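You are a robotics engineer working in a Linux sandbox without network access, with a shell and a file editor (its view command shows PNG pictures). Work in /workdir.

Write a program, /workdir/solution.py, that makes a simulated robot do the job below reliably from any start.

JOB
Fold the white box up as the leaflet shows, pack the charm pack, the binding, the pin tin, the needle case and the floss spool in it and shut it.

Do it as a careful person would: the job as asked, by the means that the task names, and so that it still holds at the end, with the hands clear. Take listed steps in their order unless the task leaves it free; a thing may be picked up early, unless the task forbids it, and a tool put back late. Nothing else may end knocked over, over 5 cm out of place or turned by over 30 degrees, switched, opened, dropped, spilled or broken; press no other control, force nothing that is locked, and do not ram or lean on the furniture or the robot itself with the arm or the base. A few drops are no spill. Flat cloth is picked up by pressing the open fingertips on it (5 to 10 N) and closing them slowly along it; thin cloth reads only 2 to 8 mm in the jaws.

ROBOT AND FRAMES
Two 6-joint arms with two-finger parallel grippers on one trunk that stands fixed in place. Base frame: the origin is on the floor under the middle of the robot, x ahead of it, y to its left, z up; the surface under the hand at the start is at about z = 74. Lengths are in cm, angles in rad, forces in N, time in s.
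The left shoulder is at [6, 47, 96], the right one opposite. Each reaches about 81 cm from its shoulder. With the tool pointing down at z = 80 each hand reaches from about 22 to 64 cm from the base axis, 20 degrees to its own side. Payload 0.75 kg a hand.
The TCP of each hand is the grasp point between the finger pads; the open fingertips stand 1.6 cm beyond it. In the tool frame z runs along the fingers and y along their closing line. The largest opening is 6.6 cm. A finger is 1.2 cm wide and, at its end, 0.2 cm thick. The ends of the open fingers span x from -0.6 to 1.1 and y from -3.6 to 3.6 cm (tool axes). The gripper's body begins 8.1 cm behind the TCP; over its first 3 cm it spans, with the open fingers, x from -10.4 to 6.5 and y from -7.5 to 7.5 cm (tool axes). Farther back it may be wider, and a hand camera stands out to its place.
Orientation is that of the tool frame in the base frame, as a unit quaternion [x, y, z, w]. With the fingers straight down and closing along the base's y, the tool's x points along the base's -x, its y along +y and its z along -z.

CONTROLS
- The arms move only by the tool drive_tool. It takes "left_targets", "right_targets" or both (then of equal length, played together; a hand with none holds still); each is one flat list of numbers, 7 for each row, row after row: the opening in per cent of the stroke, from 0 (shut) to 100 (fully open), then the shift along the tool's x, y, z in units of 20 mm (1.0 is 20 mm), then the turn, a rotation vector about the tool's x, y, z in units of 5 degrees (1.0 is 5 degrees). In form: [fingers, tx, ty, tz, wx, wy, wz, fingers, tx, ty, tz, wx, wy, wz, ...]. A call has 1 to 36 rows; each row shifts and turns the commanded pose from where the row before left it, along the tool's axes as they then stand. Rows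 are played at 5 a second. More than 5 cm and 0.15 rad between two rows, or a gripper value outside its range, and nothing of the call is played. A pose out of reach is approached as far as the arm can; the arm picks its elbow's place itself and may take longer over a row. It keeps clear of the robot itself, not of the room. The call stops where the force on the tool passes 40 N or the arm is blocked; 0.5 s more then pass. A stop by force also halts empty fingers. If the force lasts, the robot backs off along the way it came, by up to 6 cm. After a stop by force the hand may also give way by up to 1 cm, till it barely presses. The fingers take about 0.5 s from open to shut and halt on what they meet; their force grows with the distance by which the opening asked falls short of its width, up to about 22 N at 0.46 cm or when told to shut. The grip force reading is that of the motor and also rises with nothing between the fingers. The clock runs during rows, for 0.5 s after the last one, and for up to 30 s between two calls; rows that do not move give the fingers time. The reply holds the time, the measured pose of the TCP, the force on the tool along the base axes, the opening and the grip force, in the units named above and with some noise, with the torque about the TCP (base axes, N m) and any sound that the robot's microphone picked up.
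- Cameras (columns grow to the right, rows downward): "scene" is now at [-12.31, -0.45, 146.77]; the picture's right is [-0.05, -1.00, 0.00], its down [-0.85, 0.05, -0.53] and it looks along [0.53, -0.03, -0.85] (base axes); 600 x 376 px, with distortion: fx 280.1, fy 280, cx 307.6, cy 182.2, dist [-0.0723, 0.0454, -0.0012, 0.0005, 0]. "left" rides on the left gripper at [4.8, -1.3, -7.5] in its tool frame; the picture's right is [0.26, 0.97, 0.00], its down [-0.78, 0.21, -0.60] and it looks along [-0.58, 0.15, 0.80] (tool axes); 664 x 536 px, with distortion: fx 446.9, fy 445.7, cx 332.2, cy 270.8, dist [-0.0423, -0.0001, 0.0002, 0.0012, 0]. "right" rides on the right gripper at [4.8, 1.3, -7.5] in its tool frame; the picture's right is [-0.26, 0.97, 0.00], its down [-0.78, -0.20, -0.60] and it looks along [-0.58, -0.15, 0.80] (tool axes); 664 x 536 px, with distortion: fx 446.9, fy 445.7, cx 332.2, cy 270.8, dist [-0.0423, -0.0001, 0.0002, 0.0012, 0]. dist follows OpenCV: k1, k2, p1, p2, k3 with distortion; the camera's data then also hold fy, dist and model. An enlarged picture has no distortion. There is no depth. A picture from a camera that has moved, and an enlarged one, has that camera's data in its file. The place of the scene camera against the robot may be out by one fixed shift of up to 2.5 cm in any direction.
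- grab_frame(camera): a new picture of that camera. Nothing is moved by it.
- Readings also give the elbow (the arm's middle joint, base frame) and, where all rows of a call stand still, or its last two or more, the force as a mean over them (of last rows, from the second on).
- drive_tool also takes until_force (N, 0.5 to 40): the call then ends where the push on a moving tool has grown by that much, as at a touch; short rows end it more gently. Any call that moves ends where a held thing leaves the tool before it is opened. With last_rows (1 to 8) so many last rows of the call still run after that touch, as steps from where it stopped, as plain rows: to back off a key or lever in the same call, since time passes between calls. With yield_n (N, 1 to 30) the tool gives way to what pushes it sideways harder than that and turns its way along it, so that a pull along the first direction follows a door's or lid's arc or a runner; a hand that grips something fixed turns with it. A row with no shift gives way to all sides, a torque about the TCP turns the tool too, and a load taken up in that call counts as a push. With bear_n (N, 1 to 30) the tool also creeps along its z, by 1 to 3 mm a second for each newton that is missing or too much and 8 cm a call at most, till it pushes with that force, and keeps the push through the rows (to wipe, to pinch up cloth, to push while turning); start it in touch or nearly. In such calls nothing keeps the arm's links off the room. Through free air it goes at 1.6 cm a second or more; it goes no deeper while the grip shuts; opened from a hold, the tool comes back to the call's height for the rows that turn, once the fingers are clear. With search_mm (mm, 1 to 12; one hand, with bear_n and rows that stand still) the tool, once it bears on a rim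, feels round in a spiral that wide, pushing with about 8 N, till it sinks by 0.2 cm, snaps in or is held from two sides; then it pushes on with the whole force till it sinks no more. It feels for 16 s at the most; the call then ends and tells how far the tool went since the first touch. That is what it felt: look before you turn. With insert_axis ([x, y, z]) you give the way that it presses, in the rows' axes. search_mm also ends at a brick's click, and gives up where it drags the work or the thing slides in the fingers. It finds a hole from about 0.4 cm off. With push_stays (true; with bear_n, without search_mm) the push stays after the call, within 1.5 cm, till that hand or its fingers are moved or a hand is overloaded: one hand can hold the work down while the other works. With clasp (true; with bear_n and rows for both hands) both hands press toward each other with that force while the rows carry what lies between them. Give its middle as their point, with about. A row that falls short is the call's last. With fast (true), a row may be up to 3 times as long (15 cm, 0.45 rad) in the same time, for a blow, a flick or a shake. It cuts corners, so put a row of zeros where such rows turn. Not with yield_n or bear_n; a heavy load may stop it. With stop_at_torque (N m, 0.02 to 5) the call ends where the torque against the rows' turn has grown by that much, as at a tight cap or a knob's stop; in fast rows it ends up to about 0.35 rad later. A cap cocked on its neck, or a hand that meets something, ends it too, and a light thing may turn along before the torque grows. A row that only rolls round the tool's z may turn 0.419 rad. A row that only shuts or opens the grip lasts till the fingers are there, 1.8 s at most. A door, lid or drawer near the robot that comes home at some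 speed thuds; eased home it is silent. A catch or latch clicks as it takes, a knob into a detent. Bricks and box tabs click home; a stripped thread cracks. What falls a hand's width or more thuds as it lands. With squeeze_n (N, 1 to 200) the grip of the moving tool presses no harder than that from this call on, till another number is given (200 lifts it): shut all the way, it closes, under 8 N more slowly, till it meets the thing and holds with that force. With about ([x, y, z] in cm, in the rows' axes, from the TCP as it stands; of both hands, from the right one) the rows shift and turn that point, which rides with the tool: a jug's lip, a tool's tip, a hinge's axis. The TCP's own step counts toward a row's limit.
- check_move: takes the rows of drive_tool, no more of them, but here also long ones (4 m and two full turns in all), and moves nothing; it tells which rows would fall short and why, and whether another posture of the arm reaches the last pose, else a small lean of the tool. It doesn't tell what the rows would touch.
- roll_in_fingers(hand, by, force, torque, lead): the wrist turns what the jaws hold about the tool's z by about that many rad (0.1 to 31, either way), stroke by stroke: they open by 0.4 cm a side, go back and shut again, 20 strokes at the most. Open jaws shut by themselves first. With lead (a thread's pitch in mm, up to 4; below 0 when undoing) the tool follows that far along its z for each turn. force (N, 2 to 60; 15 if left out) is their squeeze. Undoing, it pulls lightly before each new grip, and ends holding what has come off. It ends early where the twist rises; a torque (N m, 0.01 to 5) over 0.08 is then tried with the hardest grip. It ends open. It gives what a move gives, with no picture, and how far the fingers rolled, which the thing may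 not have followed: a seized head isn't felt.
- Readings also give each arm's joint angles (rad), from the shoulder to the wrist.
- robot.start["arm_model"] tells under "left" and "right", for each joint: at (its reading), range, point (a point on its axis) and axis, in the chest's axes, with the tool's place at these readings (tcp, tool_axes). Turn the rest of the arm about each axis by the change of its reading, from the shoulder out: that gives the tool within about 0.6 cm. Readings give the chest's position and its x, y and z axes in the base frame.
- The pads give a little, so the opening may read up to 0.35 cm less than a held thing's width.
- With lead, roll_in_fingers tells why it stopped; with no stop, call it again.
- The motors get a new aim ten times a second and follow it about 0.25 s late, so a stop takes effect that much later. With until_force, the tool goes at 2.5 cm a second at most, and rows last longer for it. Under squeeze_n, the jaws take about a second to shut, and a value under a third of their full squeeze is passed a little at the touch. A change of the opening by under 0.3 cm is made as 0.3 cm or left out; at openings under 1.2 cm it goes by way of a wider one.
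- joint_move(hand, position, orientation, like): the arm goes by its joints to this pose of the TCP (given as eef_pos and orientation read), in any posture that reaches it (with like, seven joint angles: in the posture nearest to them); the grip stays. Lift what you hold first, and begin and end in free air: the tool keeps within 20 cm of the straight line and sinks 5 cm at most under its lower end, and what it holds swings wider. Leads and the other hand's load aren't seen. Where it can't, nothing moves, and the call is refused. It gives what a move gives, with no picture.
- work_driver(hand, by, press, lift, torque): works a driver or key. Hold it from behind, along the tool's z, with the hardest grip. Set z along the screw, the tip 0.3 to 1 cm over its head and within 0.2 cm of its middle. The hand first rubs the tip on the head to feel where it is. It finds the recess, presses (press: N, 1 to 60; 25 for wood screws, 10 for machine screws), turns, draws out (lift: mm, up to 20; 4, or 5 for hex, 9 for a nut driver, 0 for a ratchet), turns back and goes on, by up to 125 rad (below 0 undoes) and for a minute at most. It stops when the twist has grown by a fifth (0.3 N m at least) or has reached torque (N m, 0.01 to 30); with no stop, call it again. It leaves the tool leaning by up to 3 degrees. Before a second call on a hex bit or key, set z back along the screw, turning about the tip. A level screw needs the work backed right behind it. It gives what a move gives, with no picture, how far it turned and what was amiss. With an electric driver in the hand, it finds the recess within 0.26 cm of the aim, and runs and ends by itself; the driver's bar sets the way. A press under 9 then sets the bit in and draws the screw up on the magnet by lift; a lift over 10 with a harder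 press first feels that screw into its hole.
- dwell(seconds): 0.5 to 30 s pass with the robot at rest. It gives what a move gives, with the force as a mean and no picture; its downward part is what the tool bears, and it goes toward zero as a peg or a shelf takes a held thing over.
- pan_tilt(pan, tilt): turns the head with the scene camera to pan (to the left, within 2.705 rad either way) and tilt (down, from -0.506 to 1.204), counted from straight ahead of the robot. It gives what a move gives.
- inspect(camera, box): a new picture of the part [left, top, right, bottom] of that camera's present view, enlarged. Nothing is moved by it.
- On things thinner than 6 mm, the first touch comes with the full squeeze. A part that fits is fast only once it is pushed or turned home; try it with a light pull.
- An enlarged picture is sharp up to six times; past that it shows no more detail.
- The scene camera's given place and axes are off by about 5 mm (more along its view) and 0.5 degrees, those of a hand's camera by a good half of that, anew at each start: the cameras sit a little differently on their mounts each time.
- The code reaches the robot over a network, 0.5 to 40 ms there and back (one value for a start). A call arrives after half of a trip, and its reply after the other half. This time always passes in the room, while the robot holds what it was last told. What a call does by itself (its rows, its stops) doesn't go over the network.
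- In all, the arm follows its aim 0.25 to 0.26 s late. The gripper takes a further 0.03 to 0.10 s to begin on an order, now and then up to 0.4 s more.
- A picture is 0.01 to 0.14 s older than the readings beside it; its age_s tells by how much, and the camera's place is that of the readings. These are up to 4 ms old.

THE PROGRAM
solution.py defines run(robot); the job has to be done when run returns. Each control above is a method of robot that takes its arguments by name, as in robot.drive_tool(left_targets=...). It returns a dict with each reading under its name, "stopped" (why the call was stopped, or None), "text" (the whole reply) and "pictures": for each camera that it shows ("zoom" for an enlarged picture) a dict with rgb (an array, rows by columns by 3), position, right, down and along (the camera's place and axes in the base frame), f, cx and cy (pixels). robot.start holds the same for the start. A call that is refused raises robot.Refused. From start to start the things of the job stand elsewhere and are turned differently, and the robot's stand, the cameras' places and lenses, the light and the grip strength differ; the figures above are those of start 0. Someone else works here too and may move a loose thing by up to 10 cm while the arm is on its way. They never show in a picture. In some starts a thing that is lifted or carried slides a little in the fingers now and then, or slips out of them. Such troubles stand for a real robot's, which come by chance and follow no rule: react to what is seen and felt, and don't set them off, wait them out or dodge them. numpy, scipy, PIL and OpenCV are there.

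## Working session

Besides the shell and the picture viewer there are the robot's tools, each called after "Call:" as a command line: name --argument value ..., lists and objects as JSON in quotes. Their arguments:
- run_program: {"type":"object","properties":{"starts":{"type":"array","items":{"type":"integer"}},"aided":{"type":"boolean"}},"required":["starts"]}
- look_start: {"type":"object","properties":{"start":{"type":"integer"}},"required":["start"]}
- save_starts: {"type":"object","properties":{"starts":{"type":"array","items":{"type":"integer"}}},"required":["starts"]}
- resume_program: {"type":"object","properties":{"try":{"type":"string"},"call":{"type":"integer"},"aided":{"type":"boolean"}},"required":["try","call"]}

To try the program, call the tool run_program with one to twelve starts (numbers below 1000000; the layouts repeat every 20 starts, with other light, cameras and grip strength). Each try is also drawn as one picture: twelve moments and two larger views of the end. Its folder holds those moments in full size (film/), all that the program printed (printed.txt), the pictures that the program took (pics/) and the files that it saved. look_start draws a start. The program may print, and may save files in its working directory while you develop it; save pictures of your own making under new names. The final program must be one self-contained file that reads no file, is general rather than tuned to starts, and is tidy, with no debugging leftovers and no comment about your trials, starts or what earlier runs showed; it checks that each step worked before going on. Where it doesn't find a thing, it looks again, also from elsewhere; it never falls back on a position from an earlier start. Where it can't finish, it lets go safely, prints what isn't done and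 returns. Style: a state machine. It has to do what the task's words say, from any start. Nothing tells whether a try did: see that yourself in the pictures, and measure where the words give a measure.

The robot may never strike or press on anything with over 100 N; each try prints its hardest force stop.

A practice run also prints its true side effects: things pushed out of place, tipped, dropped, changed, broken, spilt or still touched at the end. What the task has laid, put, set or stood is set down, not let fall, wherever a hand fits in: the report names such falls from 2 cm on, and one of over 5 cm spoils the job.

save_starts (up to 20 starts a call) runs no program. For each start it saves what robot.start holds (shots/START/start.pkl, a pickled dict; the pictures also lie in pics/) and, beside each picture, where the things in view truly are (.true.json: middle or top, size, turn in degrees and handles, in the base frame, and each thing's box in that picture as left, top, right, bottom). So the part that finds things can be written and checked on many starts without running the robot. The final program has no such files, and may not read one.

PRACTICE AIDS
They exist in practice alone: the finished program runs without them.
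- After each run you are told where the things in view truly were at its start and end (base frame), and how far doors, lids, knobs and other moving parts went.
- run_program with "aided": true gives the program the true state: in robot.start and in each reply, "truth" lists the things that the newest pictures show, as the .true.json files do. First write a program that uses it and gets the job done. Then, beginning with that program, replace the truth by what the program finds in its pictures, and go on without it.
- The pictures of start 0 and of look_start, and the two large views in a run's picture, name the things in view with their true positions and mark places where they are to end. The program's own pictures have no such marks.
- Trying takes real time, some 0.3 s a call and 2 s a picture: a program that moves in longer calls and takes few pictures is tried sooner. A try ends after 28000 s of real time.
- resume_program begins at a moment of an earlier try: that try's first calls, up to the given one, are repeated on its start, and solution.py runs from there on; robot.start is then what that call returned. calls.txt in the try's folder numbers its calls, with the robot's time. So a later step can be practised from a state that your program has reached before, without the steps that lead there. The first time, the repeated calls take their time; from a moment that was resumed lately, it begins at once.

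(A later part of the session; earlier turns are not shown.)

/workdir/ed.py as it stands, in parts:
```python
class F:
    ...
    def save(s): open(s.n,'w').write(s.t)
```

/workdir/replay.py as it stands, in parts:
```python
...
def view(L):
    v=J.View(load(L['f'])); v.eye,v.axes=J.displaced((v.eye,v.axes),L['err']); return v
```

Call:
run_program --starts '[500,501,502,503,504,505,506,507,508,509]'

```text
start 500: the program ran to its end; ended at 1150 s after 566 calls; force stops 0; side effects: none; picture: runs/107_start500/film.png
truly, at the start (base frame, cm): white box middle [43.1, 22.2, 74.1], turned -6.0 degrees; charm pack middle [52.4, -8.8, 75.7], turned -86.0 degrees; white box inside top [43.1, 22.4, 74.3], turned -6.0 degrees; binding middle [47.4, -16.4, 75.9], turned -90.0 degrees; pin tin middle [42.4, -8.4, 75.7], turned -90.0 degrees; needle case middle [33.4, -10.0, 75.6], turned -96.0 degrees; floss spool middle [37.9, -16.9, 76.0], turned -90.0 degrees; white box front wall middle [41.8, 10.2, 74.1], turned to -0.0 degrees (shut 90.0, open 0.0); white box left side middle [31.6, 23.5, 74.1], turned to 0.0 degrees (shut 90.0, open 0.0); white box left front ear middle [30.3, 11.3, 74.1], turned to -0.0 degrees (shut 90.0, open 0.0); white box wall top middle [41.5, 7.5, 74.1], turned to -0.0 degrees (shut 90.0, open 0.0); white box inner wall middle [41.2, 4.8, 74.1], turned to 0.0 degrees (shut 90.0, open 0.0); kit box parts board middle [43.4, -12.4, 74.4], turned -90.0 degrees; white box right side middle [54.6, 20.9, 74.1], turned to 0.0 degrees (shut 90.0, open 0.0); white box right front ear middle [53.2, 8.8, 74.1], turned to -0.0 degrees (shut 90.0, open 0.0); white box back wall middle [44.5, 34.2, 74.1], turned to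 -0.0 degrees (shut 90.0, open 0.0)
truly, at the end (base frame, cm): white box middle [34.1, 10.9, 74.1], turned -5.0 degrees; charm pack middle [30.8, 14.3, 75.2], turned -95.0 degrees; white box inside top [34.1, 11.0, 74.3], turned -5.0 degrees; pin tin middle [29.5, 7.7, 75.2], turned -90.0 degrees; white box back wall middle [34.9, 20.5, 76.6], turned to 89.8 degrees (shut 90.0, open 0.0); white box lid middle [34.1, 11.4, 78.7], turned to 91.6 degrees (shut 90.0, open 0.0); kit box parts board middle [43.4, -12.4, 74.4], turned -90.0 degrees; white box right lid wing middle [42.8, 10.3, 76.8], turned to 87.8 degrees (shut 90.0, open 0.0); white box left lid wing middle [25.4, 11.9, 76.8], turned to 89.2 degrees (shut 90.0, open 0.0); white box right side middle [43.2, 10.1, 76.6], turned to 89.3 degrees (shut 90.0, open 0.0); white box left side middle [24.9, 11.7, 76.6], turned to 89.3 degrees (shut 90.0, open 0.0); white box wall top middle [33.3, 1.5, 79.0], turned to 79.2 degrees (shut 90.0, open 0.0); white box front wall middle [33.2, 1.2, 76.6], turned to 89.5 degrees (shut 90.0, open 0.0); white box inner wall middle [33.3, 1.9, 76.7], turned to 99.8 degrees (shut 90.0, open 0.0); white box right front ear middle [39.5, 1.0, 76.6], turned to 89.6 degrees (shut 90.0, open 0.0); white box lid flap middle [33.3, 2.3, 76.5], turned to 88.6 degrees (shut 90.0, open 0.0)
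truly, parts that move: white box front wall turns from 90 (shut) to 0 (open) degrees: -0 at the start, -0.8 to 90.6 on the way, 89.5 at the end; white box left side turns from 90 (shut) to 0 (open) degrees: 0 at the start, 0 to 157.7 on the way, 89.3 at the end; white box left front ear turns from 90 (shut) to 0 (open) degrees: -0 at the start, -68.7 to 149.7 on the way, 89.6 at the end; white box wall top turns from 90 (shut) to 0 (open) degrees: -0 at the start, -0.1 to 98 on the way, 79.2 at the end; white box inner wall turns from 90 (shut) to 0 (open) degrees: 0 at the start, 0 to 109.4 on the way, 99.8 at the end; white box right side turns from 90 (shut) to 0 (open) degrees: 0 at the start, 0 to 147.9 on the way, 89.3 at the end; white box right front ear turns from 90 (shut) to 0 (open) degrees: -0 at the start, -33.4 to 147.8 on the way, 89.6 at the end; white box back wall turns from 90 (shut) to 0 (open) degrees: -0 at the start, -1 to 90.4 on the way, 89.8 at the end
The box is folded, packed and shut.

start 501: the program ran to its end; ended at 1094 s after 530 calls; force stops 1, the hardest at 40 N; side effects: none; picture: runs/107_start501/film.png
truly, at the start (base frame, cm): white box middle [42.2, 22.7, 74.1], turned -7.0 degrees; charm pack middle [52.3, -8.2, 75.7], turned -91.0 degrees; white box inside top [42.2, 22.9, 74.3], turned -7.0 degrees; binding middle [46.7, -15.3, 75.9], turned -95.0 degrees; pin tin middle [42.4, -6.9, 75.7], turned -95.0 degrees; needle case middle [33.3, -7.7, 75.6], turned -101.0 degrees; floss spool middle [37.2, -15.0, 76.0], turned -95.0 degrees; white box left side middle [30.7, 24.1, 74.1], turned to 0.0 degrees (shut 90.0, open 0.0); white box front wall middle [40.8, 10.7, 74.1], turned to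 -0.0 degrees (shut 90.0, open 0.0); white box left front ear middle [29.3, 11.9, 74.1], turned to -0.0 degrees (shut 90.0, open 0.0); white box wall top middle [40.5, 8.0, 74.1], turned to -0.0 degrees (shut 90.0, open 0.0); white box inner wall middle [40.2, 5.3, 74.1], turned to 0.0 degrees (shut 90.0, open 0.0); white box right side middle [53.7, 21.3, 74.1], turned to 0.0 degrees (shut 90.0, open 0.0); white box back wall middle [43.7, 34.7, 74.1], turned to -0.0 degrees (shut 90.0, open 0.0); white box left back ear middle [32.2, 36.0, 74.1], turned to 0.0 degrees (shut 90.0, open 0.0); white box right front ear middle [52.3, 9.2, 74.1], turned to -0.0 degrees (shut 90.0, open 0.0)
truly, at the end (base frame, cm): white box middle [33.1, 11.9, 74.1], turned -4.0 degrees; charm pack middle [29.6, 15.2, 75.2], turned -94.0 degrees; white box inside top [33.1, 12.1, 74.3], turned -4.0 degrees; binding middle [36.6, 14.4, 75.4], turned -95.0 degrees; pin tin middle [28.3, 8.6, 75.2], turned -96.0 degrees; needle case middle [37.8, 8.1, 75.1], turned -94.0 degrees; floss spool middle [33.4, 7.6, 75.5], turned -94.0 degrees; white box back wall middle [33.8, 21.6, 76.6], turned to 88.2 degrees (shut 90.0, open 0.0); white box lid middle [33.1, 12.6, 78.6], turned to 93.9 degrees (shut 90.0, open 0.0); kit box parts board middle [43.0, -11.0, 74.4], turned -95.0 degrees; white box right lid wing middle [41.8, 11.7, 76.7], turned to 87.9 degrees (shut 90.0, open 0.0); white box right side middle [42.2, 11.2, 76.6], turned to 89.5 degrees (shut 90.0, open 0.0); white box left lid wing middle [24.4, 13.0, 76.7], turned to 88.6 degrees (shut 90.0, open 0.0); white box left side middle [23.9, 12.6, 76.6], turned to 89.5 degrees (shut 90.0, open 0.0); white box wall top middle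 [32.4, 2.6, 79.0], turned to 79.9 degrees (shut 90.0, open 0.0); white box front wall middle [32.3, 2.3, 76.6], turned to 89.5 degrees (shut 90.0, open 0.0)
truly, parts that move: white box left side turns from 90 (shut) to 0 (open) degrees: 0 at the start, 0 to 157.5 on the way, 89.5 at the end; white box front wall turns from 90 (shut) to 0 (open) degrees: -0 at the start, -2.3 to 90.6 on the way, 89.5 at the end; white box left front ear turns from 90 (shut) to 0 (open) degrees: -0 at the start, -68.1 to 146.2 on the way, 89.6 at the end; white box wall top turns from 90 (shut) to 0 (open) degrees: -0 at the start, -0 to 97.3 on the way, 79.9 at the end; white box inner wall turns from 90 (shut) to 0 (open) degrees: 0 at the start, 0 to 109.4 on the way, 99.1 at the end; white box right side turns from 90 (shut) to 0 (open) degrees: 0 at the start, 0 to 153.3 on the way, 89.5 at the end; white box back wall turns from 90 (shut) to 0 (open) degrees: -0 at the start, -1.5 to 89.8 on the way, 88.2 at the end; white box left back ear turns from 90 (shut) to 0 (open) degrees: 0 at the start, -68.1 to 142.7 on the way, 89.5 at the end
The box is folded, packed and shut.

start 502: the program ran to its end; ended at 1121 s after 555 calls; force stops 1, the hardest at 40 N; side effects: none; picture: runs/107_start502/film.png
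truly, at the start (base frame, cm): white box middle [42.6, 18.3, 74.1], turned -7.0 degrees; charm pack middle [53.4, -6.6, 75.7], turned -77.0 degrees; white box inside top [42.7, 18.5, 74.3], turned -7.0 degrees; binding middle [49.6, -14.8, 75.9], turned -81.0 degrees; pin tin middle [43.4, -7.6, 75.7], turned -81.0 degrees; needle case middle [34.8, -10.4, 75.6], turned -87.0 degrees; floss spool middle [40.3, -16.7, 76.0], turned -81.0 degrees; white box left side middle [31.2, 19.7, 74.1], turned to 0.0 degrees (shut 90.0, open 0.0); white box front wall middle [41.3, 6.3, 74.1], turned to -0.0 degrees (shut 90.0, open 0.0); white box left front ear middle [29.8, 7.5, 74.1], turned to -0.0 degrees (shut 90.0, open 0.0); white box back wall middle [44.0, 30.3, 74.1], turned to -0.0 degrees (shut 90.0, open 0.0); white box left back ear middle [32.6, 31.6, 74.1], turned to 0.0 degrees (shut 90.0, open 0.0); white box wall top middle [40.9, 3.6, 74.1], turned to -0.0 degrees (shut 90.0, open 0.0); kit box parts board middle [45.0, -11.4, 74.4], turned -81.0 degrees; white box right side middle [54.1, 17.0, 74.1], turned to 0.0 degrees (shut 90.0, open 0.0); white box inner wall middle [40.6, 0.9, 74.1], turned to 0.0 degrees (shut 90.0, open 0.0)
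truly, at the end (base frame, cm): white box middle [32.6, 12.1, 74.1], turned -8.0 degrees; charm pack middle [29.7, 15.2, 75.2], turned -97.0 degrees; white box inside top [32.6, 12.2, 74.3], turned -8.0 degrees; pin tin middle [28.0, 9.2, 75.2], turned -81.0 degrees; needle case middle [37.3, 7.7, 75.1], turned -98.0 degrees; floss spool middle [32.9, 7.5, 75.5], turned -81.0 degrees; white box back wall middle [33.9, 21.7, 76.6], turned to 88.8 degrees (shut 90.0, open 0.0); white box right back ear middle [40.3, 20.5, 76.6], turned to 89.5 degrees (shut 90.0, open 0.0); white box lid middle [32.7, 12.7, 78.6], turned to 93.3 degrees (shut 90.0, open 0.0); kit box parts board middle [45.1, -11.6, 74.4], turned -82.0 degrees; white box right lid wing middle [41.4, 11.2, 76.7], turned to 87.8 degrees (shut 90.0, open 0.0); white box left lid wing middle [24.0, 13.6, 76.7], turned to 88.3 degrees (shut 90.0, open 0.0); white box right side middle [41.7, 10.8, 76.6], turned to 89.5 degrees (shut 90.0, open 0.0); white box left side middle [23.5, 13.3, 76.6], turned to 89.5 degrees (shut 90.0, open 0.0); white box wall top middle [31.4, 2.8, 79.0], turned to 80.8 degrees (shut 90.0, open 0.0); white box front wall middle [31.3, 2.5, 76.6], turned to 89.5 degrees (shut 90.0, open 0.0)
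truly, parts that move: white box left side turns from 90 (shut) to 0 (open) degrees: 0 at the start, 0 to 156 on the way, 89.5 at the end; white box front wall turns from 90 (shut) to 0 (open) degrees: -0 at the start, -6.4 to 91.5 on the way, 89.5 at the end; white box left front ear turns from 90 (shut) to 0 (open) degrees: -0 at the start, -63.2 to 147.5 on the way, 89.6 at the end; white box back wall turns from 90 (shut) to 0 (open) degrees: -0 at the start, -2 to 89.9 on the way, 88.8 at the end; white box left back ear turns from 90 (shut) to 0 (open) degrees: 0 at the start, -63.2 to 141.4 on the way, 89.5 at the end; white box wall top turns from 90 (shut) to 0 (open) degrees: -0 at the start, -0 to 98.1 on the way, 80.8 at the end; white box right side turns from 90 (shut) to 0 (open) degrees: 0 at the start, 0 to 144.3 on the way, 89.5 at the end; white box inner wall turns from 90 (shut) to 0 (open) degrees: 0 at the start, 0 to 109.4 on the way, 98.2 at the end
The box is folded, packed and shut.

start 503: the program ran to its end; ended at 1130 s after 554 calls; force stops 1, the hardest at 40 N; side effects: none; picture: runs/107_start503/film.png
truly, at the start (base frame, cm): white box middle [41.9, 22.9, 74.1], turned 24.0 degrees; charm pack middle [52.8, -8.3, 75.7], turned -83.0 degrees; white box inside top [41.8, 23.0, 74.3], turned 24.0 degrees; binding middle [48.2, -16.0, 75.9], turned -87.0 degrees; pin tin middle [42.8, -8.3, 75.7], turned -87.0 degrees; needle case middle [33.9, -10.2, 75.6], turned -93.0 degrees; floss spool middle [38.7, -17.0, 76.0], turned -87.0 degrees; white box left side middle [31.3, 18.3, 74.1], turned to 0.0 degrees (shut 90.0, open 0.0); white box left front ear middle [36.2, 7.1, 74.1], turned to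 -0.0 degrees (shut 90.0, open 0.0); white box left back ear middle [26.5, 29.3, 74.1], turned to 0.0 degrees (shut 90.0, open 0.0); kit box parts board middle [44.0, -12.2, 74.4], turned -87.0 degrees; white box front wall middle [46.7, 11.8, 74.1], turned to -0.0 degrees (shut 90.0, open 0.0); white box wall top middle [47.8, 9.3, 74.1], turned to -0.0 degrees (shut 90.0, open 0.0); white box back wall middle [37.1, 34.0, 74.1], turned to -0.0 degrees (shut 90.0, open 0.0); white box inner wall middle [48.9, 6.8, 74.1], turned to 0.0 degrees (shut 90.0, open 0.0); white box right side middle [52.5, 27.5, 74.1], turned to 0.0 degrees (shut 90.0, open 0.0)
truly, at the end (base frame, cm): white box middle [32.7, 11.2, 74.1], turned -6.0 degrees; charm pack middle [29.5, 14.3, 75.2], turned -96.0 degrees; white box inside top [32.7, 11.4, 74.3], turned -6.0 degrees; binding middle [36.7, 13.3, 75.4], turned -87.0 degrees; pin tin middle [27.9, 8.2, 75.2], turned -87.0 degrees; needle case middle [37.3, 7.0, 75.1], turned -96.0 degrees; white box back wall middle [33.7, 20.9, 76.6], turned to 87.9 degrees (shut 90.0, open 0.0); white box lid middle [32.7, 11.9, 78.6], turned to 94.1 degrees (shut 90.0, open 0.0); kit box parts board middle [44.0, -12.2, 74.4], turned -87.0 degrees; white box right lid wing middle [41.4, 10.7, 76.7], turned to 87.8 degrees (shut 90.0, open 0.0); white box left lid wing middle [24.0, 12.5, 76.7], turned to 88.3 degrees (shut 90.0, open 0.0); white box right side middle [41.8, 10.2, 76.6], turned to 89.5 degrees (shut 90.0, open 0.0); white box left side middle [23.5, 12.1, 76.6], turned to 89.5 degrees (shut 90.0, open 0.0); white box wall top middle [31.7, 1.9, 79.0], turned to 79.6 degrees (shut 90.0, open 0.0); white box front wall middle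 [31.7, 1.6, 76.6], turned to 89.5 degrees (shut 90.0, open 0.0); white box right front ear middle [37.9, 1.3, 76.6], turned to 89.6 degrees (shut 90.0, open 0.0)
truly, parts that move: white box left side turns from 90 (shut) to 0 (open) degrees: 0 at the start, 0 to 157.9 on the way, 89.5 at the end; white box left front ear turns from 90 (shut) to 0 (open) degrees: -0 at the start, -69.1 to 146.7 on the way, 89.6 at the end; white box left back ear turns from 90 (shut) to 0 (open) degrees: 0 at the start, -69.1 to 146.8 on the way, 89.4 at the end; white box front wall turns from 90 (shut) to 0 (open) degrees: -0 at the start, -1.1 to 90.6 on the way, 89.5 at the end; white box wall top turns from 90 (shut) to 0 (open) degrees: -0 at the start, -0 to 97.6 on the way, 79.6 at the end; white box back wall turns from 90 (shut) to 0 (open) degrees: -0 at the start, -1.7 to 89.7 on the way, 87.9 at the end; white box inner wall turns from 90 (shut) to 0 (open) degrees: 0 at the start, 0 to 109.1 on the way, 99.4 at the end; white box right side turns from 90 (shut) to 0 (open) degrees: 0 at the start, 0 to 152.7 on the way, 89.5 at the end
The box is folded, packed and shut.

start 504: the program ran to its end; ended at 1120 s after 539 calls; force stops 1, the hardest at 40 N; side effects: none; picture: runs/107_start504/film.png
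truly, at the start (base frame, cm): white box middle [43.8, 21.2, 74.1], turned 20.0 degrees; charm pack middle [50.6, -9.0, 75.7], turned -86.0 degrees; white box inside top [43.7, 21.4, 74.3], turned 20.0 degrees; binding middle [45.6, -16.5, 75.9], turned -90.0 degrees; pin tin middle [40.6, -8.5, 75.7], turned -90.0 degrees; needle case middle [31.6, -10.0, 75.6], turned -96.0 degrees; floss spool middle [36.1, -17.0, 76.0], turned -90.0 degrees; white box left side middle [32.9, 17.2, 74.1], turned to 0.0 degrees (shut 90.0, open 0.0); white box left front ear middle [37.2, 5.7, 74.1], turned to -0.0 degrees (shut 90.0, open 0.0); white box front wall middle [48.0, 9.9, 74.1], turned to -0.0 degrees (shut 90.0, open 0.0); white box wall top middle [49.0, 7.4, 74.1], turned to -0.0 degrees (shut 90.0, open 0.0); white box left back ear middle [28.8, 28.5, 74.1], turned to 0.0 degrees (shut 90.0, open 0.0); white box inner wall middle [49.9, 4.8, 74.1], turned to 0.0 degrees (shut 90.0, open 0.0); kit box parts board middle [41.6, -12.5, 74.4], turned -90.0 degrees; white box back wall middle [39.6, 32.5, 74.1], turned to -0.0 degrees (shut 90.0, open 0.0); white box right side middle [54.6, 25.3, 74.1], turned to 0.0 degrees (shut 90.0, open 0.0)
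truly, at the end (base frame, cm): white box middle [33.1, 11.6, 74.1], turned -6.0 degrees; charm pack middle [29.7, 15.0, 75.2], turned -95.0 degrees; white box inside top [33.1, 11.8, 74.3], turned -6.0 degrees; pin tin middle [28.3, 8.6, 75.2], turned -91.0 degrees; needle case middle [38.0, 7.4, 75.1], turned -96.0 degrees; floss spool middle [33.3, 7.1, 75.5], turned -91.0 degrees; white box back wall middle [34.1, 21.3, 76.6], turned to 88.3 degrees (shut 90.0, open 0.0); white box lid middle [33.1, 12.2, 78.6], turned to 93.7 degrees (shut 90.0, open 0.0); kit box parts board middle [41.6, -12.5, 74.4], turned -90.0 degrees; white box right lid wing middle [41.8, 11.1, 76.7], turned to 87.8 degrees (shut 90.0, open 0.0); white box left lid wing middle [24.4, 12.8, 76.7], turned to 88.9 degrees (shut 90.0, open 0.0); white box right side middle [42.2, 10.7, 76.6], turned to 89.5 degrees (shut 90.0, open 0.0); white box left side middle [24.0, 12.5, 76.6], turned to 89.5 degrees (shut 90.0, open 0.0); white box wall top middle [32.1, 2.3, 79.0], turned to 79.0 degrees (shut 90.0, open 0.0); white box front wall middle [32.1, 2.0, 76.6], turned to 89.5 degrees (shut 90.0, open 0.0); white box right front ear middle [38.3, 1.7, 76.6], turned to 89.6 degrees (shut 90.0, open 0.0)
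truly, parts that move: white box left side turns from 90 (shut) to 0 (open) degrees: 0 at the start, 0 to 157 on the way, 89.5 at the end; white box left front ear turns from 90 (shut) to 0 (open) degrees: -0 at the start, -66.5 to 148.7 on the way, 89.6 at the end; white box front wall turns from 90 (shut) to 0 (open) degrees: -0 at the start, -2.7 to 90.6 on the way, 89.5 at the end; white box wall top turns from 90 (shut) to 0 (open) degrees: -0 at the start, -0.1 to 98 on the way, 79 at the end; white box left back ear turns from 90 (shut) to 0 (open) degrees: 0 at the start, -66.4 to 147.1 on the way, 90.5 at the end; white box inner wall turns from 90 (shut) to 0 (open) degrees: 0 at the start, -0.1 to 110.5 on the way, 100 at the end; white box back wall turns from 90 (shut) to 0 (open) degrees: -0 at the start, -1.1 to 89.4 on the way, 88.3 at the end; white box right side turns from 90 (shut) to 0 (open) degrees: 0 at the start, 0 to 153.1 on the way, 89.5 at the end
The box is folded, packed and shut.

start 505: the program ran to its end; ended at 1123 s after 549 calls; force stops 0; side effects: none; picture: runs/107_start505/film.png
truly, at the start (base frame, cm): white box middle [41.9, 21.8, 74.1], turned 20.0 degrees; charm pack middle [52.1, -7.3, 75.7], turned -86.0 degrees; white box inside top [41.8, 21.9, 74.3], turned 20.0 degrees; binding middle [47.1, -14.8, 75.9], turned -90.0 degrees; pin tin middle [42.1, -6.8, 75.7], turned -90.0 degrees; needle case middle [33.1, -8.3, 75.6], turned -96.0 degrees; floss spool middle [37.6, -15.3, 76.0], turned -90.0 degrees; kit box parts board middle [43.1, -10.8, 74.4], turned -90.0 degrees; white box left front ear middle [35.1, 6.4, 74.1], turned to -0.0 degrees (shut 90.0, open 0.0); white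 box inner wall middle [47.7, 5.3, 74.1], turned to 0.0 degrees (shut 90.0, open 0.0); white box wall top middle [46.8, 7.8, 74.1], turned to -0.0 degrees (shut 90.0, open 0.0); white box left side middle [31.0, 17.9, 74.1], turned to 0.0 degrees (shut 90.0, open 0.0); white box front wall middle [45.9, 10.4, 74.1], turned to -0.0 degrees (shut 90.0, open 0.0); white box left back ear middle [26.9, 29.2, 74.1], turned to 0.0 degrees (shut 90.0, open 0.0); doll quilt middle [64.1, -33.2, 75.9], its own corners [[61.7, -37.5, 74.1], [55.2, -32.1, 74.1], [77.2, -33.3, 74.1], [72.4, -44.7, 74.1]], 26% lying open; white box back wall middle [37.8, 33.1, 74.1], turned to -0.0 degrees (shut 90.0, open 0.0)
truly, at the end (base frame, cm): white box middle [34.2, 11.2, 74.1], turned -6.0 degrees; white box inside top [34.2, 11.3, 74.3], turned -6.0 degrees; binding middle [38.0, 13.4, 75.4], turned -88.0 degrees; pin tin middle [29.3, 7.9, 75.2], turned -90.0 degrees; needle case middle [38.8, 6.9, 75.1], turned -96.0 degrees; floss spool middle [34.6, 6.9, 75.5], turned -90.0 degrees; white box back wall middle [35.1, 20.9, 76.6], turned to 87.6 degrees (shut 90.0, open 0.0); white box lid middle [34.2, 11.9, 78.6], turned to 94.5 degrees (shut 90.0, open 0.0); kit box parts board middle [43.1, -10.8, 74.4], turned -90.0 degrees; white box right lid wing middle [42.9, 10.7, 76.7], turned to 87.8 degrees (shut 90.0, open 0.0); white box left lid wing middle [25.5, 12.5, 76.7], turned to 88.5 degrees (shut 90.0, open 0.0); white box right side middle [43.3, 10.2, 76.6], turned to 89.5 degrees (shut 90.0, open 0.0); white box left side middle [25.0, 12.1, 76.6], turned to 89.6 degrees (shut 90.0, open 0.0); white box wall top middle [33.2, 1.9, 79.0], turned to 81.9 degrees (shut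 90.0, open 0.0); white box front wall middle [33.2, 1.5, 76.6], turned to 89.5 degrees (shut 90.0, open 0.0); white box right front ear middle [39.4, 1.2, 76.6], turned to 89.6 degrees (shut 90.0, open 0.0)
truly, parts that move: white box left front ear turns from 90 (shut) to 0 (open) degrees: -0 at the start, -69.5 to 147.4 on the way, 89.6 at the end; white box inner wall turns from 90 (shut) to 0 (open) degrees: 0 at the start, 0 to 109.8 on the way, 97.2 at the end; white box wall top turns from 90 (shut) to 0 (open) degrees: -0 at the start, -0 to 97.8 on the way, 81.9 at the end; white box left side turns from 90 (shut) to 0 (open) degrees: 0 at the start, 0 to 158 on the way, 89.6 at the end; white box front wall turns from 90 (shut) to 0 (open) degrees: -0 at the start, -2.6 to 90.6 on the way, 89.5 at the end; white box left back ear turns from 90 (shut) to 0 (open) degrees: 0 at the start, -69.5 to 142.5 on the way, 89.7 at the end; white box back wall turns from 90 (shut) to 0 (open) degrees: -0 at the start, -1.5 to 89.9 on the way, 87.6 at the end; white box lid turns from 90 (shut) to 0 (open) degrees: 0 at the start, -1.1 to 94.5 on the way, 94.5 at the end
The box is folded, packed and shut.

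start 506: the program ran to its end; ended at 1092 s after 531 calls; force stops 0; side effects: none; picture: runs/107_start506/film.png
truly, at the start (base frame, cm): white box middle [44.7, 20.9, 74.1], turned 0.0 degrees; charm pack middle [51.7, -8.0, 75.7], turned -86.0 degrees; white box inside top [44.7, 21.1, 74.3], turned 0.0 degrees; binding middle [46.6, -15.5, 75.9], turned -90.0 degrees; pin tin middle [41.7, -7.5, 75.7], turned -90.0 degrees; needle case middle [32.7, -8.9, 75.6], turned -96.0 degrees; floss spool middle [37.1, -16.0, 76.0], turned -90.0 degrees; kit box parts board middle [42.6, -11.5, 74.4], turned -90.0 degrees; white box left front ear middle [33.1, 8.7, 74.1], turned to -0.0 degrees (shut 90.0, open 0.0); white box left side middle [33.2, 21.0, 74.1], turned to 0.0 degrees (shut 90.0, open 0.0); white box inner wall middle [44.7, 3.4, 74.1], turned to 0.0 degrees (shut 90.0, open 0.0); white box front wall middle [44.7, 8.9, 74.1], turned to -0.0 degrees (shut 90.0, open 0.0); white box wall top middle [44.7, 6.1, 74.1], turned to -0.0 degrees (shut 90.0, open 0.0); white box left back ear middle [33.2, 33.0, 74.1], turned to 0.0 degrees (shut 90.0, open 0.0); white box right front ear middle [56.3, 8.7, 74.1], turned to -0.0 degrees (shut 90.0, open 0.0); white box back wall middle [44.7, 33.0, 74.1], turned to -0.0 degrees (shut 90.0, open 0.0)
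truly, at the end (base frame, cm): white box middle [33.3, 11.5, 74.1], turned -3.0 degrees; charm pack middle [29.7, 15.1, 75.2], turned -94.0 degrees; white box inside top [33.3, 11.7, 74.3], turned -3.0 degrees; pin tin middle [29.0, 8.4, 75.2], turned -89.0 degrees; needle case middle [38.3, 7.9, 75.1], turned -94.0 degrees; floss spool middle [34.2, 7.7, 75.5], turned -90.0 degrees; white box back wall middle [33.9, 21.2, 76.6], turned to 88.2 degrees (shut 90.0, open 0.0); white box lid middle [33.3, 12.1, 78.6], turned to 93.9 degrees (shut 90.0, open 0.0); kit box parts board middle [42.6, -11.5, 74.4], turned -90.0 degrees; white box right lid wing middle [42.1, 11.4, 76.7], turned to 87.8 degrees (shut 90.0, open 0.0); white box right side middle [42.5, 11.0, 76.6], turned to 89.5 degrees (shut 90.0, open 0.0); white box left lid wing middle [24.6, 12.4, 76.7], turned to 89.0 degrees (shut 90.0, open 0.0); white box left side middle [24.2, 12.0, 76.6], turned to 89.5 degrees (shut 90.0, open 0.0); white box wall top middle [32.8, 2.2, 79.0], turned to 80.9 degrees (shut 90.0, open 0.0); white box front wall middle [32.8, 1.8, 76.6], turned to 89.5 degrees (shut 90.0, open 0.0); white box inner wall middle [32.8, 2.5, 76.7], turned to 98.2 degrees (shut 90.0, open 0.0)
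truly, parts that move: white box left front ear turns from 90 (shut) to 0 (open) degrees: -0 at the start, -60.3 to 146.7 on the way, 89.6 at the end; white box left side turns from 90 (shut) to 0 (open) degrees: 0 at the start, 0 to 155.1 on the way, 89.5 at the end; white box inner wall turns from 90 (shut) to 0 (open) degrees: 0 at the start, 0 to 109.2 on the way, 98.2 at the end; white box front wall turns from 90 (shut) to 0 (open) degrees: -0 at the start, -3.5 to 90.7 on the way, 89.5 at the end; white box wall top turns from 90 (shut) to 0 (open) degrees: -0 at the start, -0 to 97.5 on the way, 80.9 at the end; white box left back ear turns from 90 (shut) to 0 (open) degrees: 0 at the start, -60.2 to 141.6 on the way, 90.4 at the end; white box right front ear turns from 90 (shut) to 0 (open) degrees: -0 at the start, -42.7 to 149.2 on the way, 89.6 at the end; white box back wall turns from 90 (shut) to 0 (open) degrees: -0 at the start, -1.3 to 89.5 on the way, 88.2 at the end
The box is folded, packed and shut.

start 507: the program ran to its end; ended at 1107 s after 530 calls; force stops 1, the hardest at 42 N; side effects: none; picture: runs/107_start507/film.png
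truly, at the start (base frame, cm): white box middle [43.0, 21.7, 74.1], turned 7.0 degrees; charm pack middle [52.0, -8.3, 75.7], turned -85.0 degrees; white box inside top [43.0, 21.9, 74.3], turned 7.0 degrees; binding middle [47.2, -15.9, 75.9], turned -89.0 degrees; pin tin middle [42.0, -8.0, 75.7], turned -89.0 degrees; needle case middle [33.1, -9.7, 75.6], turned -95.0 degrees; floss spool middle [37.7, -16.6, 76.0], turned -89.0 degrees; white box left side middle [31.5, 20.3, 74.1], turned to 0.0 degrees (shut 90.0, open 0.0); white box left front ear middle [33.1, 8.1, 74.1], turned to -0.0 degrees (shut 90.0, open 0.0); white box front wall middle [44.5, 9.7, 74.1], turned to -0.0 degrees (shut 90.0, open 0.0); white box left back ear middle [30.0, 32.2, 74.1], turned to 0.0 degrees (shut 90.0, open 0.0); white box back wall middle [41.5, 33.7, 74.1], turned to -0.0 degrees (shut 90.0, open 0.0); white box wall top middle [44.8, 7.0, 74.1], turned to -0.0 degrees (shut 90.0, open 0.0); white box inner wall middle [45.2, 4.3, 74.1], turned to 0.0 degrees (shut 90.0, open 0.0); white box right side middle [54.5, 23.2, 74.1], turned to 0.0 degrees (shut 90.0, open 0.0); kit box parts board middle [43.1, -12.0, 74.4], turned -89.0 degrees
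truly, at the end (base frame, cm): white box middle [33.9, 12.1, 74.1], turned -9.0 degrees; charm pack middle [30.9, 15.9, 75.2], turned -100.0 degrees; white box inside top [34.0, 12.2, 74.3], turned -9.0 degrees; pin tin middle [29.0, 9.4, 75.2], turned -90.0 degrees; needle case middle [38.2, 8.0, 75.1], turned -100.0 degrees; floss spool middle [34.0, 7.7, 75.5], turned -89.0 degrees; white box back wall middle [35.5, 21.7, 76.6], turned to 87.5 degrees (shut 90.0, open 0.0); white box lid middle [34.0, 12.8, 78.6], turned to 94.5 degrees (shut 90.0, open 0.0); kit box parts board middle [43.1, -12.0, 74.4], turned -89.0 degrees; white box left lid wing middle [25.4, 13.9, 76.7], turned to 88.2 degrees (shut 90.0, open 0.0); white box left side middle [24.9, 13.5, 76.6], turned to 89.5 degrees (shut 90.0, open 0.0); white box right lid wing middle [42.7, 11.1, 76.7], turned to 87.9 degrees (shut 90.0, open 0.0); white box right side middle [43.0, 10.6, 76.6], turned to 89.5 degrees (shut 90.0, open 0.0); white box wall top middle [32.4, 2.8, 79.0], turned to 81.5 degrees (shut 90.0, open 0.0); white box front wall middle [32.4, 2.5, 76.6], turned to 89.5 degrees (shut 90.0, open 0.0); white box right front ear middle [38.6, 1.9, 76.6], turned to 89.6 degrees (shut 90.0, open 0.0)
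truly, parts that move: white box left side turns from 90 (shut) to 0 (open) degrees: 0 at the start, 0 to 157 on the way, 89.5 at the end; white box left front ear turns from 90 (shut) to 0 (open) degrees: -0 at the start, -66.5 to 148.3 on the way, 89.6 at the end; white box front wall turns from 90 (shut) to 0 (open) degrees: -0 at the start, -3.7 to 90.6 on the way, 89.5 at the end; white box left back ear turns from 90 (shut) to 0 (open) degrees: 0 at the start, -66.5 to 147.1 on the way, 89.7 at the end; white box back wall turns from 90 (shut) to 0 (open) degrees: -0 at the start, -0.9 to 89.5 on the way, 87.5 at the end; white box wall top turns from 90 (shut) to 0 (open) degrees: -0 at the start, -0.1 to 98 on the way, 81.5 at the end; white box inner wall turns from 90 (shut) to 0 (open) degrees: 0 at the start, -0.1 to 109.8 on the way, 97.6 at the end; white box right side turns from 90 (shut) to 0 (open) degrees: 0 at the start, 0 to 152.5 on the way, 89.5 at the end
The box is folded, packed and shut.

start 508: the program ran to its end; ended at 1134 s after 539 calls; force stops 0; side effects: none; picture: runs/107_start508/film.png
truly, at the start (base frame, cm): white box middle [45.5, 19.2, 74.1], turned -12.0 degrees; charm pack middle [51.7, -8.6, 75.7], turned -84.0 degrees; white box inside top [45.5, 19.4, 74.3], turned -12.0 degrees; binding middle [46.9, -16.3, 75.9], turned -88.0 degrees; pin tin middle [41.6, -8.5, 75.7], turned -88.0 degrees; needle case middle [32.7, -10.3, 75.6], turned -94.0 degrees; floss spool middle [37.4, -17.1, 76.0], turned -88.0 degrees; white box left side middle [34.2, 21.7, 74.1], turned to 0.0 degrees (shut 90.0, open 0.0); white box left front ear middle [31.6, 9.7, 74.1], turned to -0.0 degrees (shut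 90.0, open 0.0); kit box parts board middle [42.8, -12.4, 74.4], turned -88.0 degrees; white box left back ear middle [36.8, 33.4, 74.1], turned to 0.0 degrees (shut 90.0, open 0.0); white box front wall middle [42.9, 7.4, 74.1], turned to -0.0 degrees (shut 90.0, open 0.0); white box back wall middle [48.1, 31.0, 74.1], turned to -0.0 degrees (shut 90.0, open 0.0); white box wall top middle [42.3, 4.8, 74.1], turned to -0.0 degrees (shut 90.0, open 0.0); white box inner wall middle [41.8, 2.1, 74.1], turned to 0.0 degrees (shut 90.0, open 0.0); white box right side middle [56.8, 16.8, 74.1], turned to 0.0 degrees (shut 90.0, open 0.0)
truly, at the end (base frame, cm): white box middle [34.6, 11.3, 74.1], turned -7.0 degrees; charm pack middle [31.5, 14.6, 75.2], turned -98.0 degrees; white box inside top [34.7, 11.5, 74.3], turned -7.0 degrees; pin tin middle [29.8, 8.2, 75.2], turned -88.0 degrees; needle case middle [39.3, 6.7, 75.1], turned -98.0 degrees; white box back wall middle [35.8, 20.9, 76.6], turned to 89.8 degrees (shut 90.0, open 0.0); white box left back ear middle [29.4, 21.4, 76.5], turned to 89.6 degrees (shut 90.0, open 0.0); white box right back ear middle [42.2, 19.8, 76.6], turned to 89.6 degrees (shut 90.0, open 0.0); white box lid middle [34.7, 11.8, 78.6], turned to 92.2 degrees (shut 90.0, open 0.0); kit box parts board middle [42.8, -12.4, 74.4], turned -88.0 degrees; white box left lid wing middle [26.0, 12.7, 76.7], turned to 88.6 degrees (shut 90.0, open 0.0); white box right lid wing middle [43.4, 10.5, 76.7], turned to 87.9 degrees (shut 90.0, open 0.0); white box left side middle [25.6, 12.5, 76.6], turned to 90.1 degrees (shut 90.0, open 0.0); white box right side middle [43.7, 10.2, 76.6], turned to 89.4 degrees (shut 90.0, open 0.0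); white box wall top middle [33.5, 2.1, 79.0], turned to 79.6 degrees (shut 90.0, open 0.0); white box front wall middle [33.4, 1.7, 76.6], turned to 89.5 degrees (shut 90.0, open 0.0)
truly, parts that move: white box left side turns from 90 (shut) to 0 (open) degrees: 0 at the start, 0 to 156.4 on the way, 90.1 at the end; white box left front ear turns from 90 (shut) to 0 (open) degrees: -0 at the start, -64.5 to 148.1 on the way, 89.6 at the end; white box left back ear turns from 90 (shut) to 0 (open) degrees: 0 at the start, -64.5 to 148.5 on the way, 89.6 at the end; white box front wall turns from 90 (shut) to 0 (open) degrees: -0 at the start, -3.5 to 90.6 on the way, 89.5 at the end; white box back wall turns from 90 (shut) to 0 (open) degrees: -0 at the start, -1.9 to 90.4 on the way, 89.8 at the end; white box wall top turns from 90 (shut) to 0 (open) degrees: -0 at the start, -0.1 to 97.9 on the way, 79.6 at the end; white box inner wall turns from 90 (shut) to 0 (open) degrees: 0 at the start, -0.1 to 110.1 on the way, 99.4 at the end; white box right side turns from 90 (shut) to 0 (open) degrees: 0 at the start, 0 to 153 on the way, 89.4 at the end
The box is folded, packed and shut.

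start 509: the program ran to its end; ended at 1247 s after 629 calls; force stops 1, the hardest at 40 N; side effects: none; picture: runs/107_start509/film.png
truly, at the start (base frame, cm): white box middle [42.2, 22.7, 74.1], turned 17.0 degrees; charm pack middle [51.5, -7.5, 75.7], turned -81.0 degrees; white box inside top [42.1, 22.8, 74.3], turned 17.0 degrees; binding middle [47.1, -15.4, 75.9], turned -85.0 degrees; pin tin middle [41.5, -7.9, 75.7], turned -85.0 degrees; needle case middle [32.6, -10.1, 75.6], turned -91.0 degrees; floss spool middle [37.7, -16.7, 76.0], turned -85.0 degrees; kit box parts board middle [42.8, -11.8, 74.4], turned -85.0 degrees; white box left front ear middle [34.8, 7.5, 74.1], turned to -0.0 degrees (shut 90.0, open 0.0); white box left side middle [31.1, 19.2, 74.1], turned to 0.0 degrees (shut 90.0, open 0.0); white box inner wall middle [47.4, 5.9, 74.1], turned to 0.0 degrees (shut 90.0, open 0.0); white box wall top middle [46.6, 8.5, 74.1], turned to -0.0 degrees (shut 90.0, open 0.0); white box front wall middle [45.8, 11.1, 74.1], turned to -0.0 degrees (shut 90.0, open 0.0); white box left back ear middle [27.6, 30.7, 74.1], turned to 0.0 degrees (shut 90.0, open 0.0); white box back wall middle [38.6, 34.2, 74.1], turned to -0.0 degrees (shut 90.0, open 0.0); white box right front ear middle [56.8, 14.4, 74.1], turned to -0.0 degrees (shut 90.0, open 0.0)
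truly, at the end (base frame, cm): white box middle [33.5, 11.3, 74.1], turned -6.0 degrees; charm pack middle [30.1, 14.8, 75.2], turned -96.0 degrees; white box inside top [33.6, 11.5, 74.3], turned -6.0 degrees; pin tin middle [28.7, 8.2, 75.2], turned -85.0 degrees; needle case middle [38.5, 7.6, 75.1], turned -96.0 degrees; floss spool middle [34.0, 7.1, 75.5], turned -86.0 degrees; white box back wall middle [34.6, 21.0, 76.6], turned to 87.8 degrees (shut 90.0, open 0.0); white box left back ear middle [28.1, 21.3, 76.6], turned to 90.0 degrees (shut 90.0, open 0.0); white box lid middle [33.6, 12.0, 78.6], turned to 94.3 degrees (shut 90.0, open 0.0); kit box parts board middle [42.8, -11.7, 74.4], turned -85.0 degrees; white box right lid wing middle [42.3, 10.8, 76.7], turned to 87.8 degrees (shut 90.0, open 0.0); white box left lid wing middle [24.9, 12.7, 76.7], turned to 88.7 degrees (shut 90.0, open 0.0); white box right side middle [42.7, 10.4, 76.6], turned to 89.5 degrees (shut 90.0, open 0.0); white box left side middle [24.4, 12.3, 76.6], turned to 89.5 degrees (shut 90.0, open 0.0); white box wall top middle [32.5, 2.1, 79.0], turned to 79.4 degrees (shut 90.0, open 0.0); white box front wall middle [32.5, 1.7, 76.6], turned to 89.5 degrees (shut 90.0, open 0.0)
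truly, parts that move: white box left front ear turns from 90 (shut) to 0 (open) degrees: -0 at the start, -59.8 to 143.7 on the way, 89.6 at the end; white box left side turns from 90 (shut) to 0 (open) degrees: 0 at the start, 0 to 154.9 on the way, 89.5 at the end; white box inner wall turns from 90 (shut) to 0 (open) degrees: 0 at the start, -0.1 to 109.8 on the way, 99.6 at the end; white box wall top turns from 90 (shut) to 0 (open) degrees: -0 at the start, -0.1 to 97.8 on the way, 79.4 at the end; white box front wall turns from 90 (shut) to 0 (open) degrees: -0 at the start, -1.5 to 90.7 on the way, 89.5 at the end; white box left back ear turns from 90 (shut) to 0 (open) degrees: 0 at the start, -59.7 to 144.4 on the way, 90 at the end; white box back wall turns from 90 (shut) to 0 (open) degrees: -0 at the start, -0.9 to 89.2 on the way, 87.8 at the end; white box right front ear turns from 90 (shut) to 0 (open) degrees: -0 at the start, -47.7 to 148 on the way, 89.6 at the end
The box is folded, packed and shut.
```

```bash
cd /workdir && md5sum solution.py final.py && ls runs/107_start500 && ls runs/107_start500/pics | tail -12 && ls runs/107_start500/film && tail -8 runs/107_start500/calls.txt | cut -c1-200; for s in 500 501 502 503 504 505 506 507 508 509; do echo $s $(cat runs/107_start$s/printed.txt) $(ls runs/107_start$s/pics | grep -c png); done
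```

```text
70690a076bad118afab14d4e4b9e132e  solution.py
70690a076bad118afab14d4e4b9e132e  final.py
calls.txt
film
film.png
pics
printed.txt
solution.py
574_zoom.json
574_zoom.png
575_zoom.json
575_zoom.png
577_right.json
577_right.png
591_zoom.json
591_zoom.png
592_zoom.json
592_zoom.png
622_zoom.json
622_zoom.png
00_0s.png
01_39s.png
02_79s.png
03_112s.png
04_171s.png
05_240s.png
06_393s.png
07_545s.png
08_713s.png
09_864s.png
10_1023s.png
11_1150s.png
559 1106.0 s drive_tool
560 1121.5 s dwell
561 1122.8 s drive_tool
562 1124.3 s drive_tool
563 1127.1 s drive_tool
564 1129.2 s drive_tool
565 1149.7 s dwell
566 1149.7 s inspect
500 The box is folded, packed and shut. 69
501 The box is folded, packed and shut. 66
502 The box is folded, packed and shut. 66
503 The box is folded, packed and shut. 68
504 The box is folded, packed and shut. 67
505 The box is folded, packed and shut. 70
506 The box is folded, packed and shut. 66
507 The box is folded, packed and shut. 66
508 The box is folded, packed and shut. 67
509 The box is folded, packed and shut. 79
```

View /workdir/runs/107_start500/film.png

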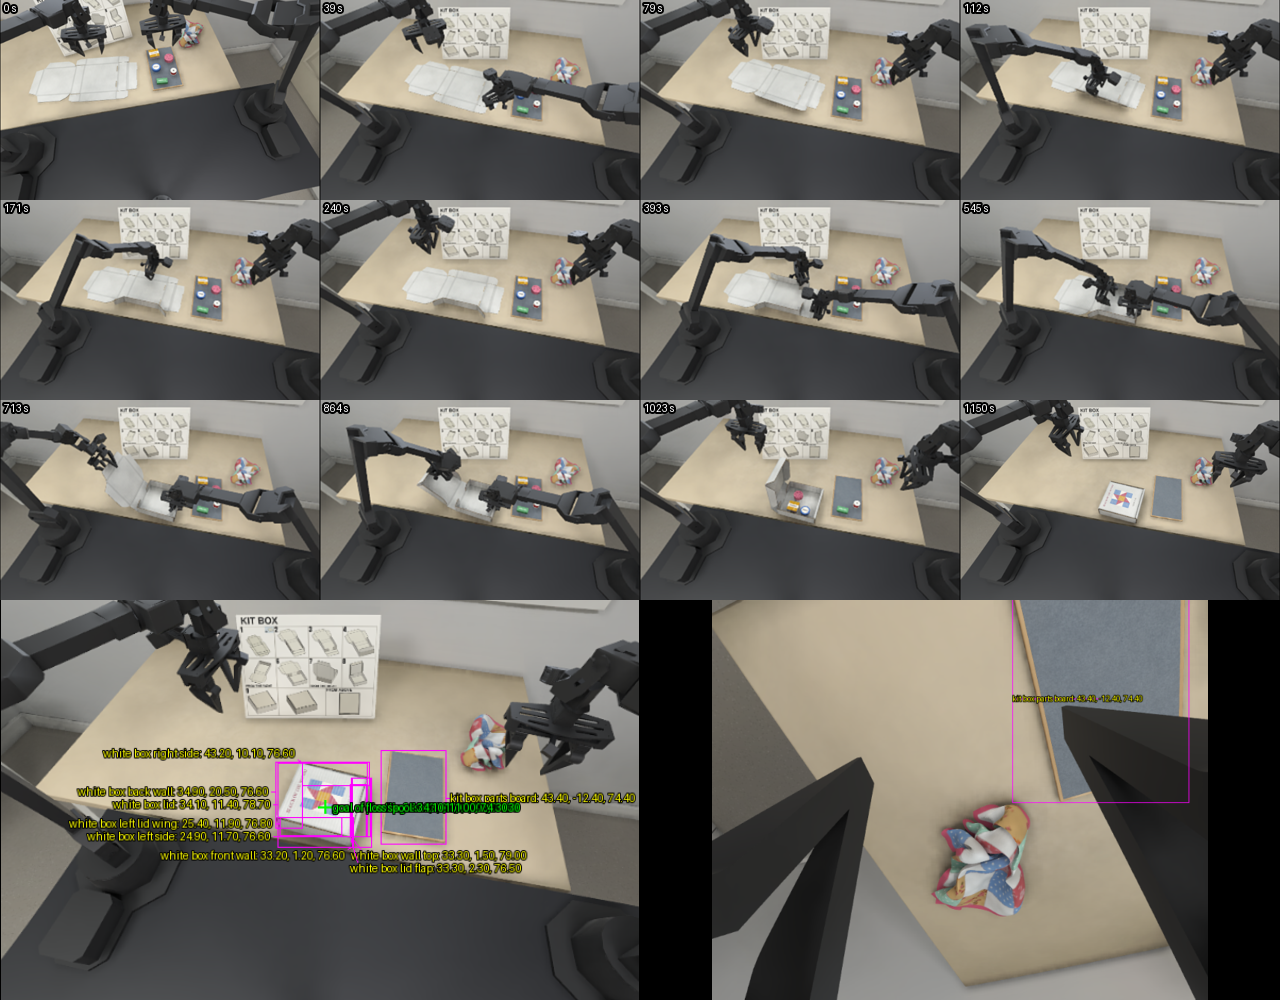

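```bash
cd /workdir && cat > x_sheet.py <<'EOF'
"""Contact sheet: for each try the last view of the open box and the last view."""
import sys, glob
from PIL import Image, ImageDraw
dirs=sorted(glob.glob(f'runs/{sys.argv[1]}_start*'))
for part in range(0,len(dirs),5):
    ds=dirs[part:part+5]; W,H=480,300
    sheet=Image.new('RGB',(3*W,H*len(ds)))
    for i,d in enumerate(ds):
        pics=sorted(glob.glob(d+'/pics/*.png'),key=lambda f:int(f.split('/')[-1].split('_')[0]))
        k=max(j for j,f in enumerate(pics) if 'right' in f)
        for j,f in enumerate((pics[k+1],pics[k+2],pics[-1])):
            im=Image.open(f).convert('RGB').resize((W,H),Image.LANCZOS)
            ImageDraw.Draw(im).text((4,4),d[5:]+' '+f.split('/')[-1]+f' ({len(pics)-k-1} after)',fill=(255,0,0)); sheet.paste(im,(j*W,i*H))
    sheet.save(f'sheet_{sys.argv[1]}_{part//5}.png')
EOF
python3 x_sheet.py 107; ls sheet_107*
```

```text
sheet_107_0.png
sheet_107_1.png
```

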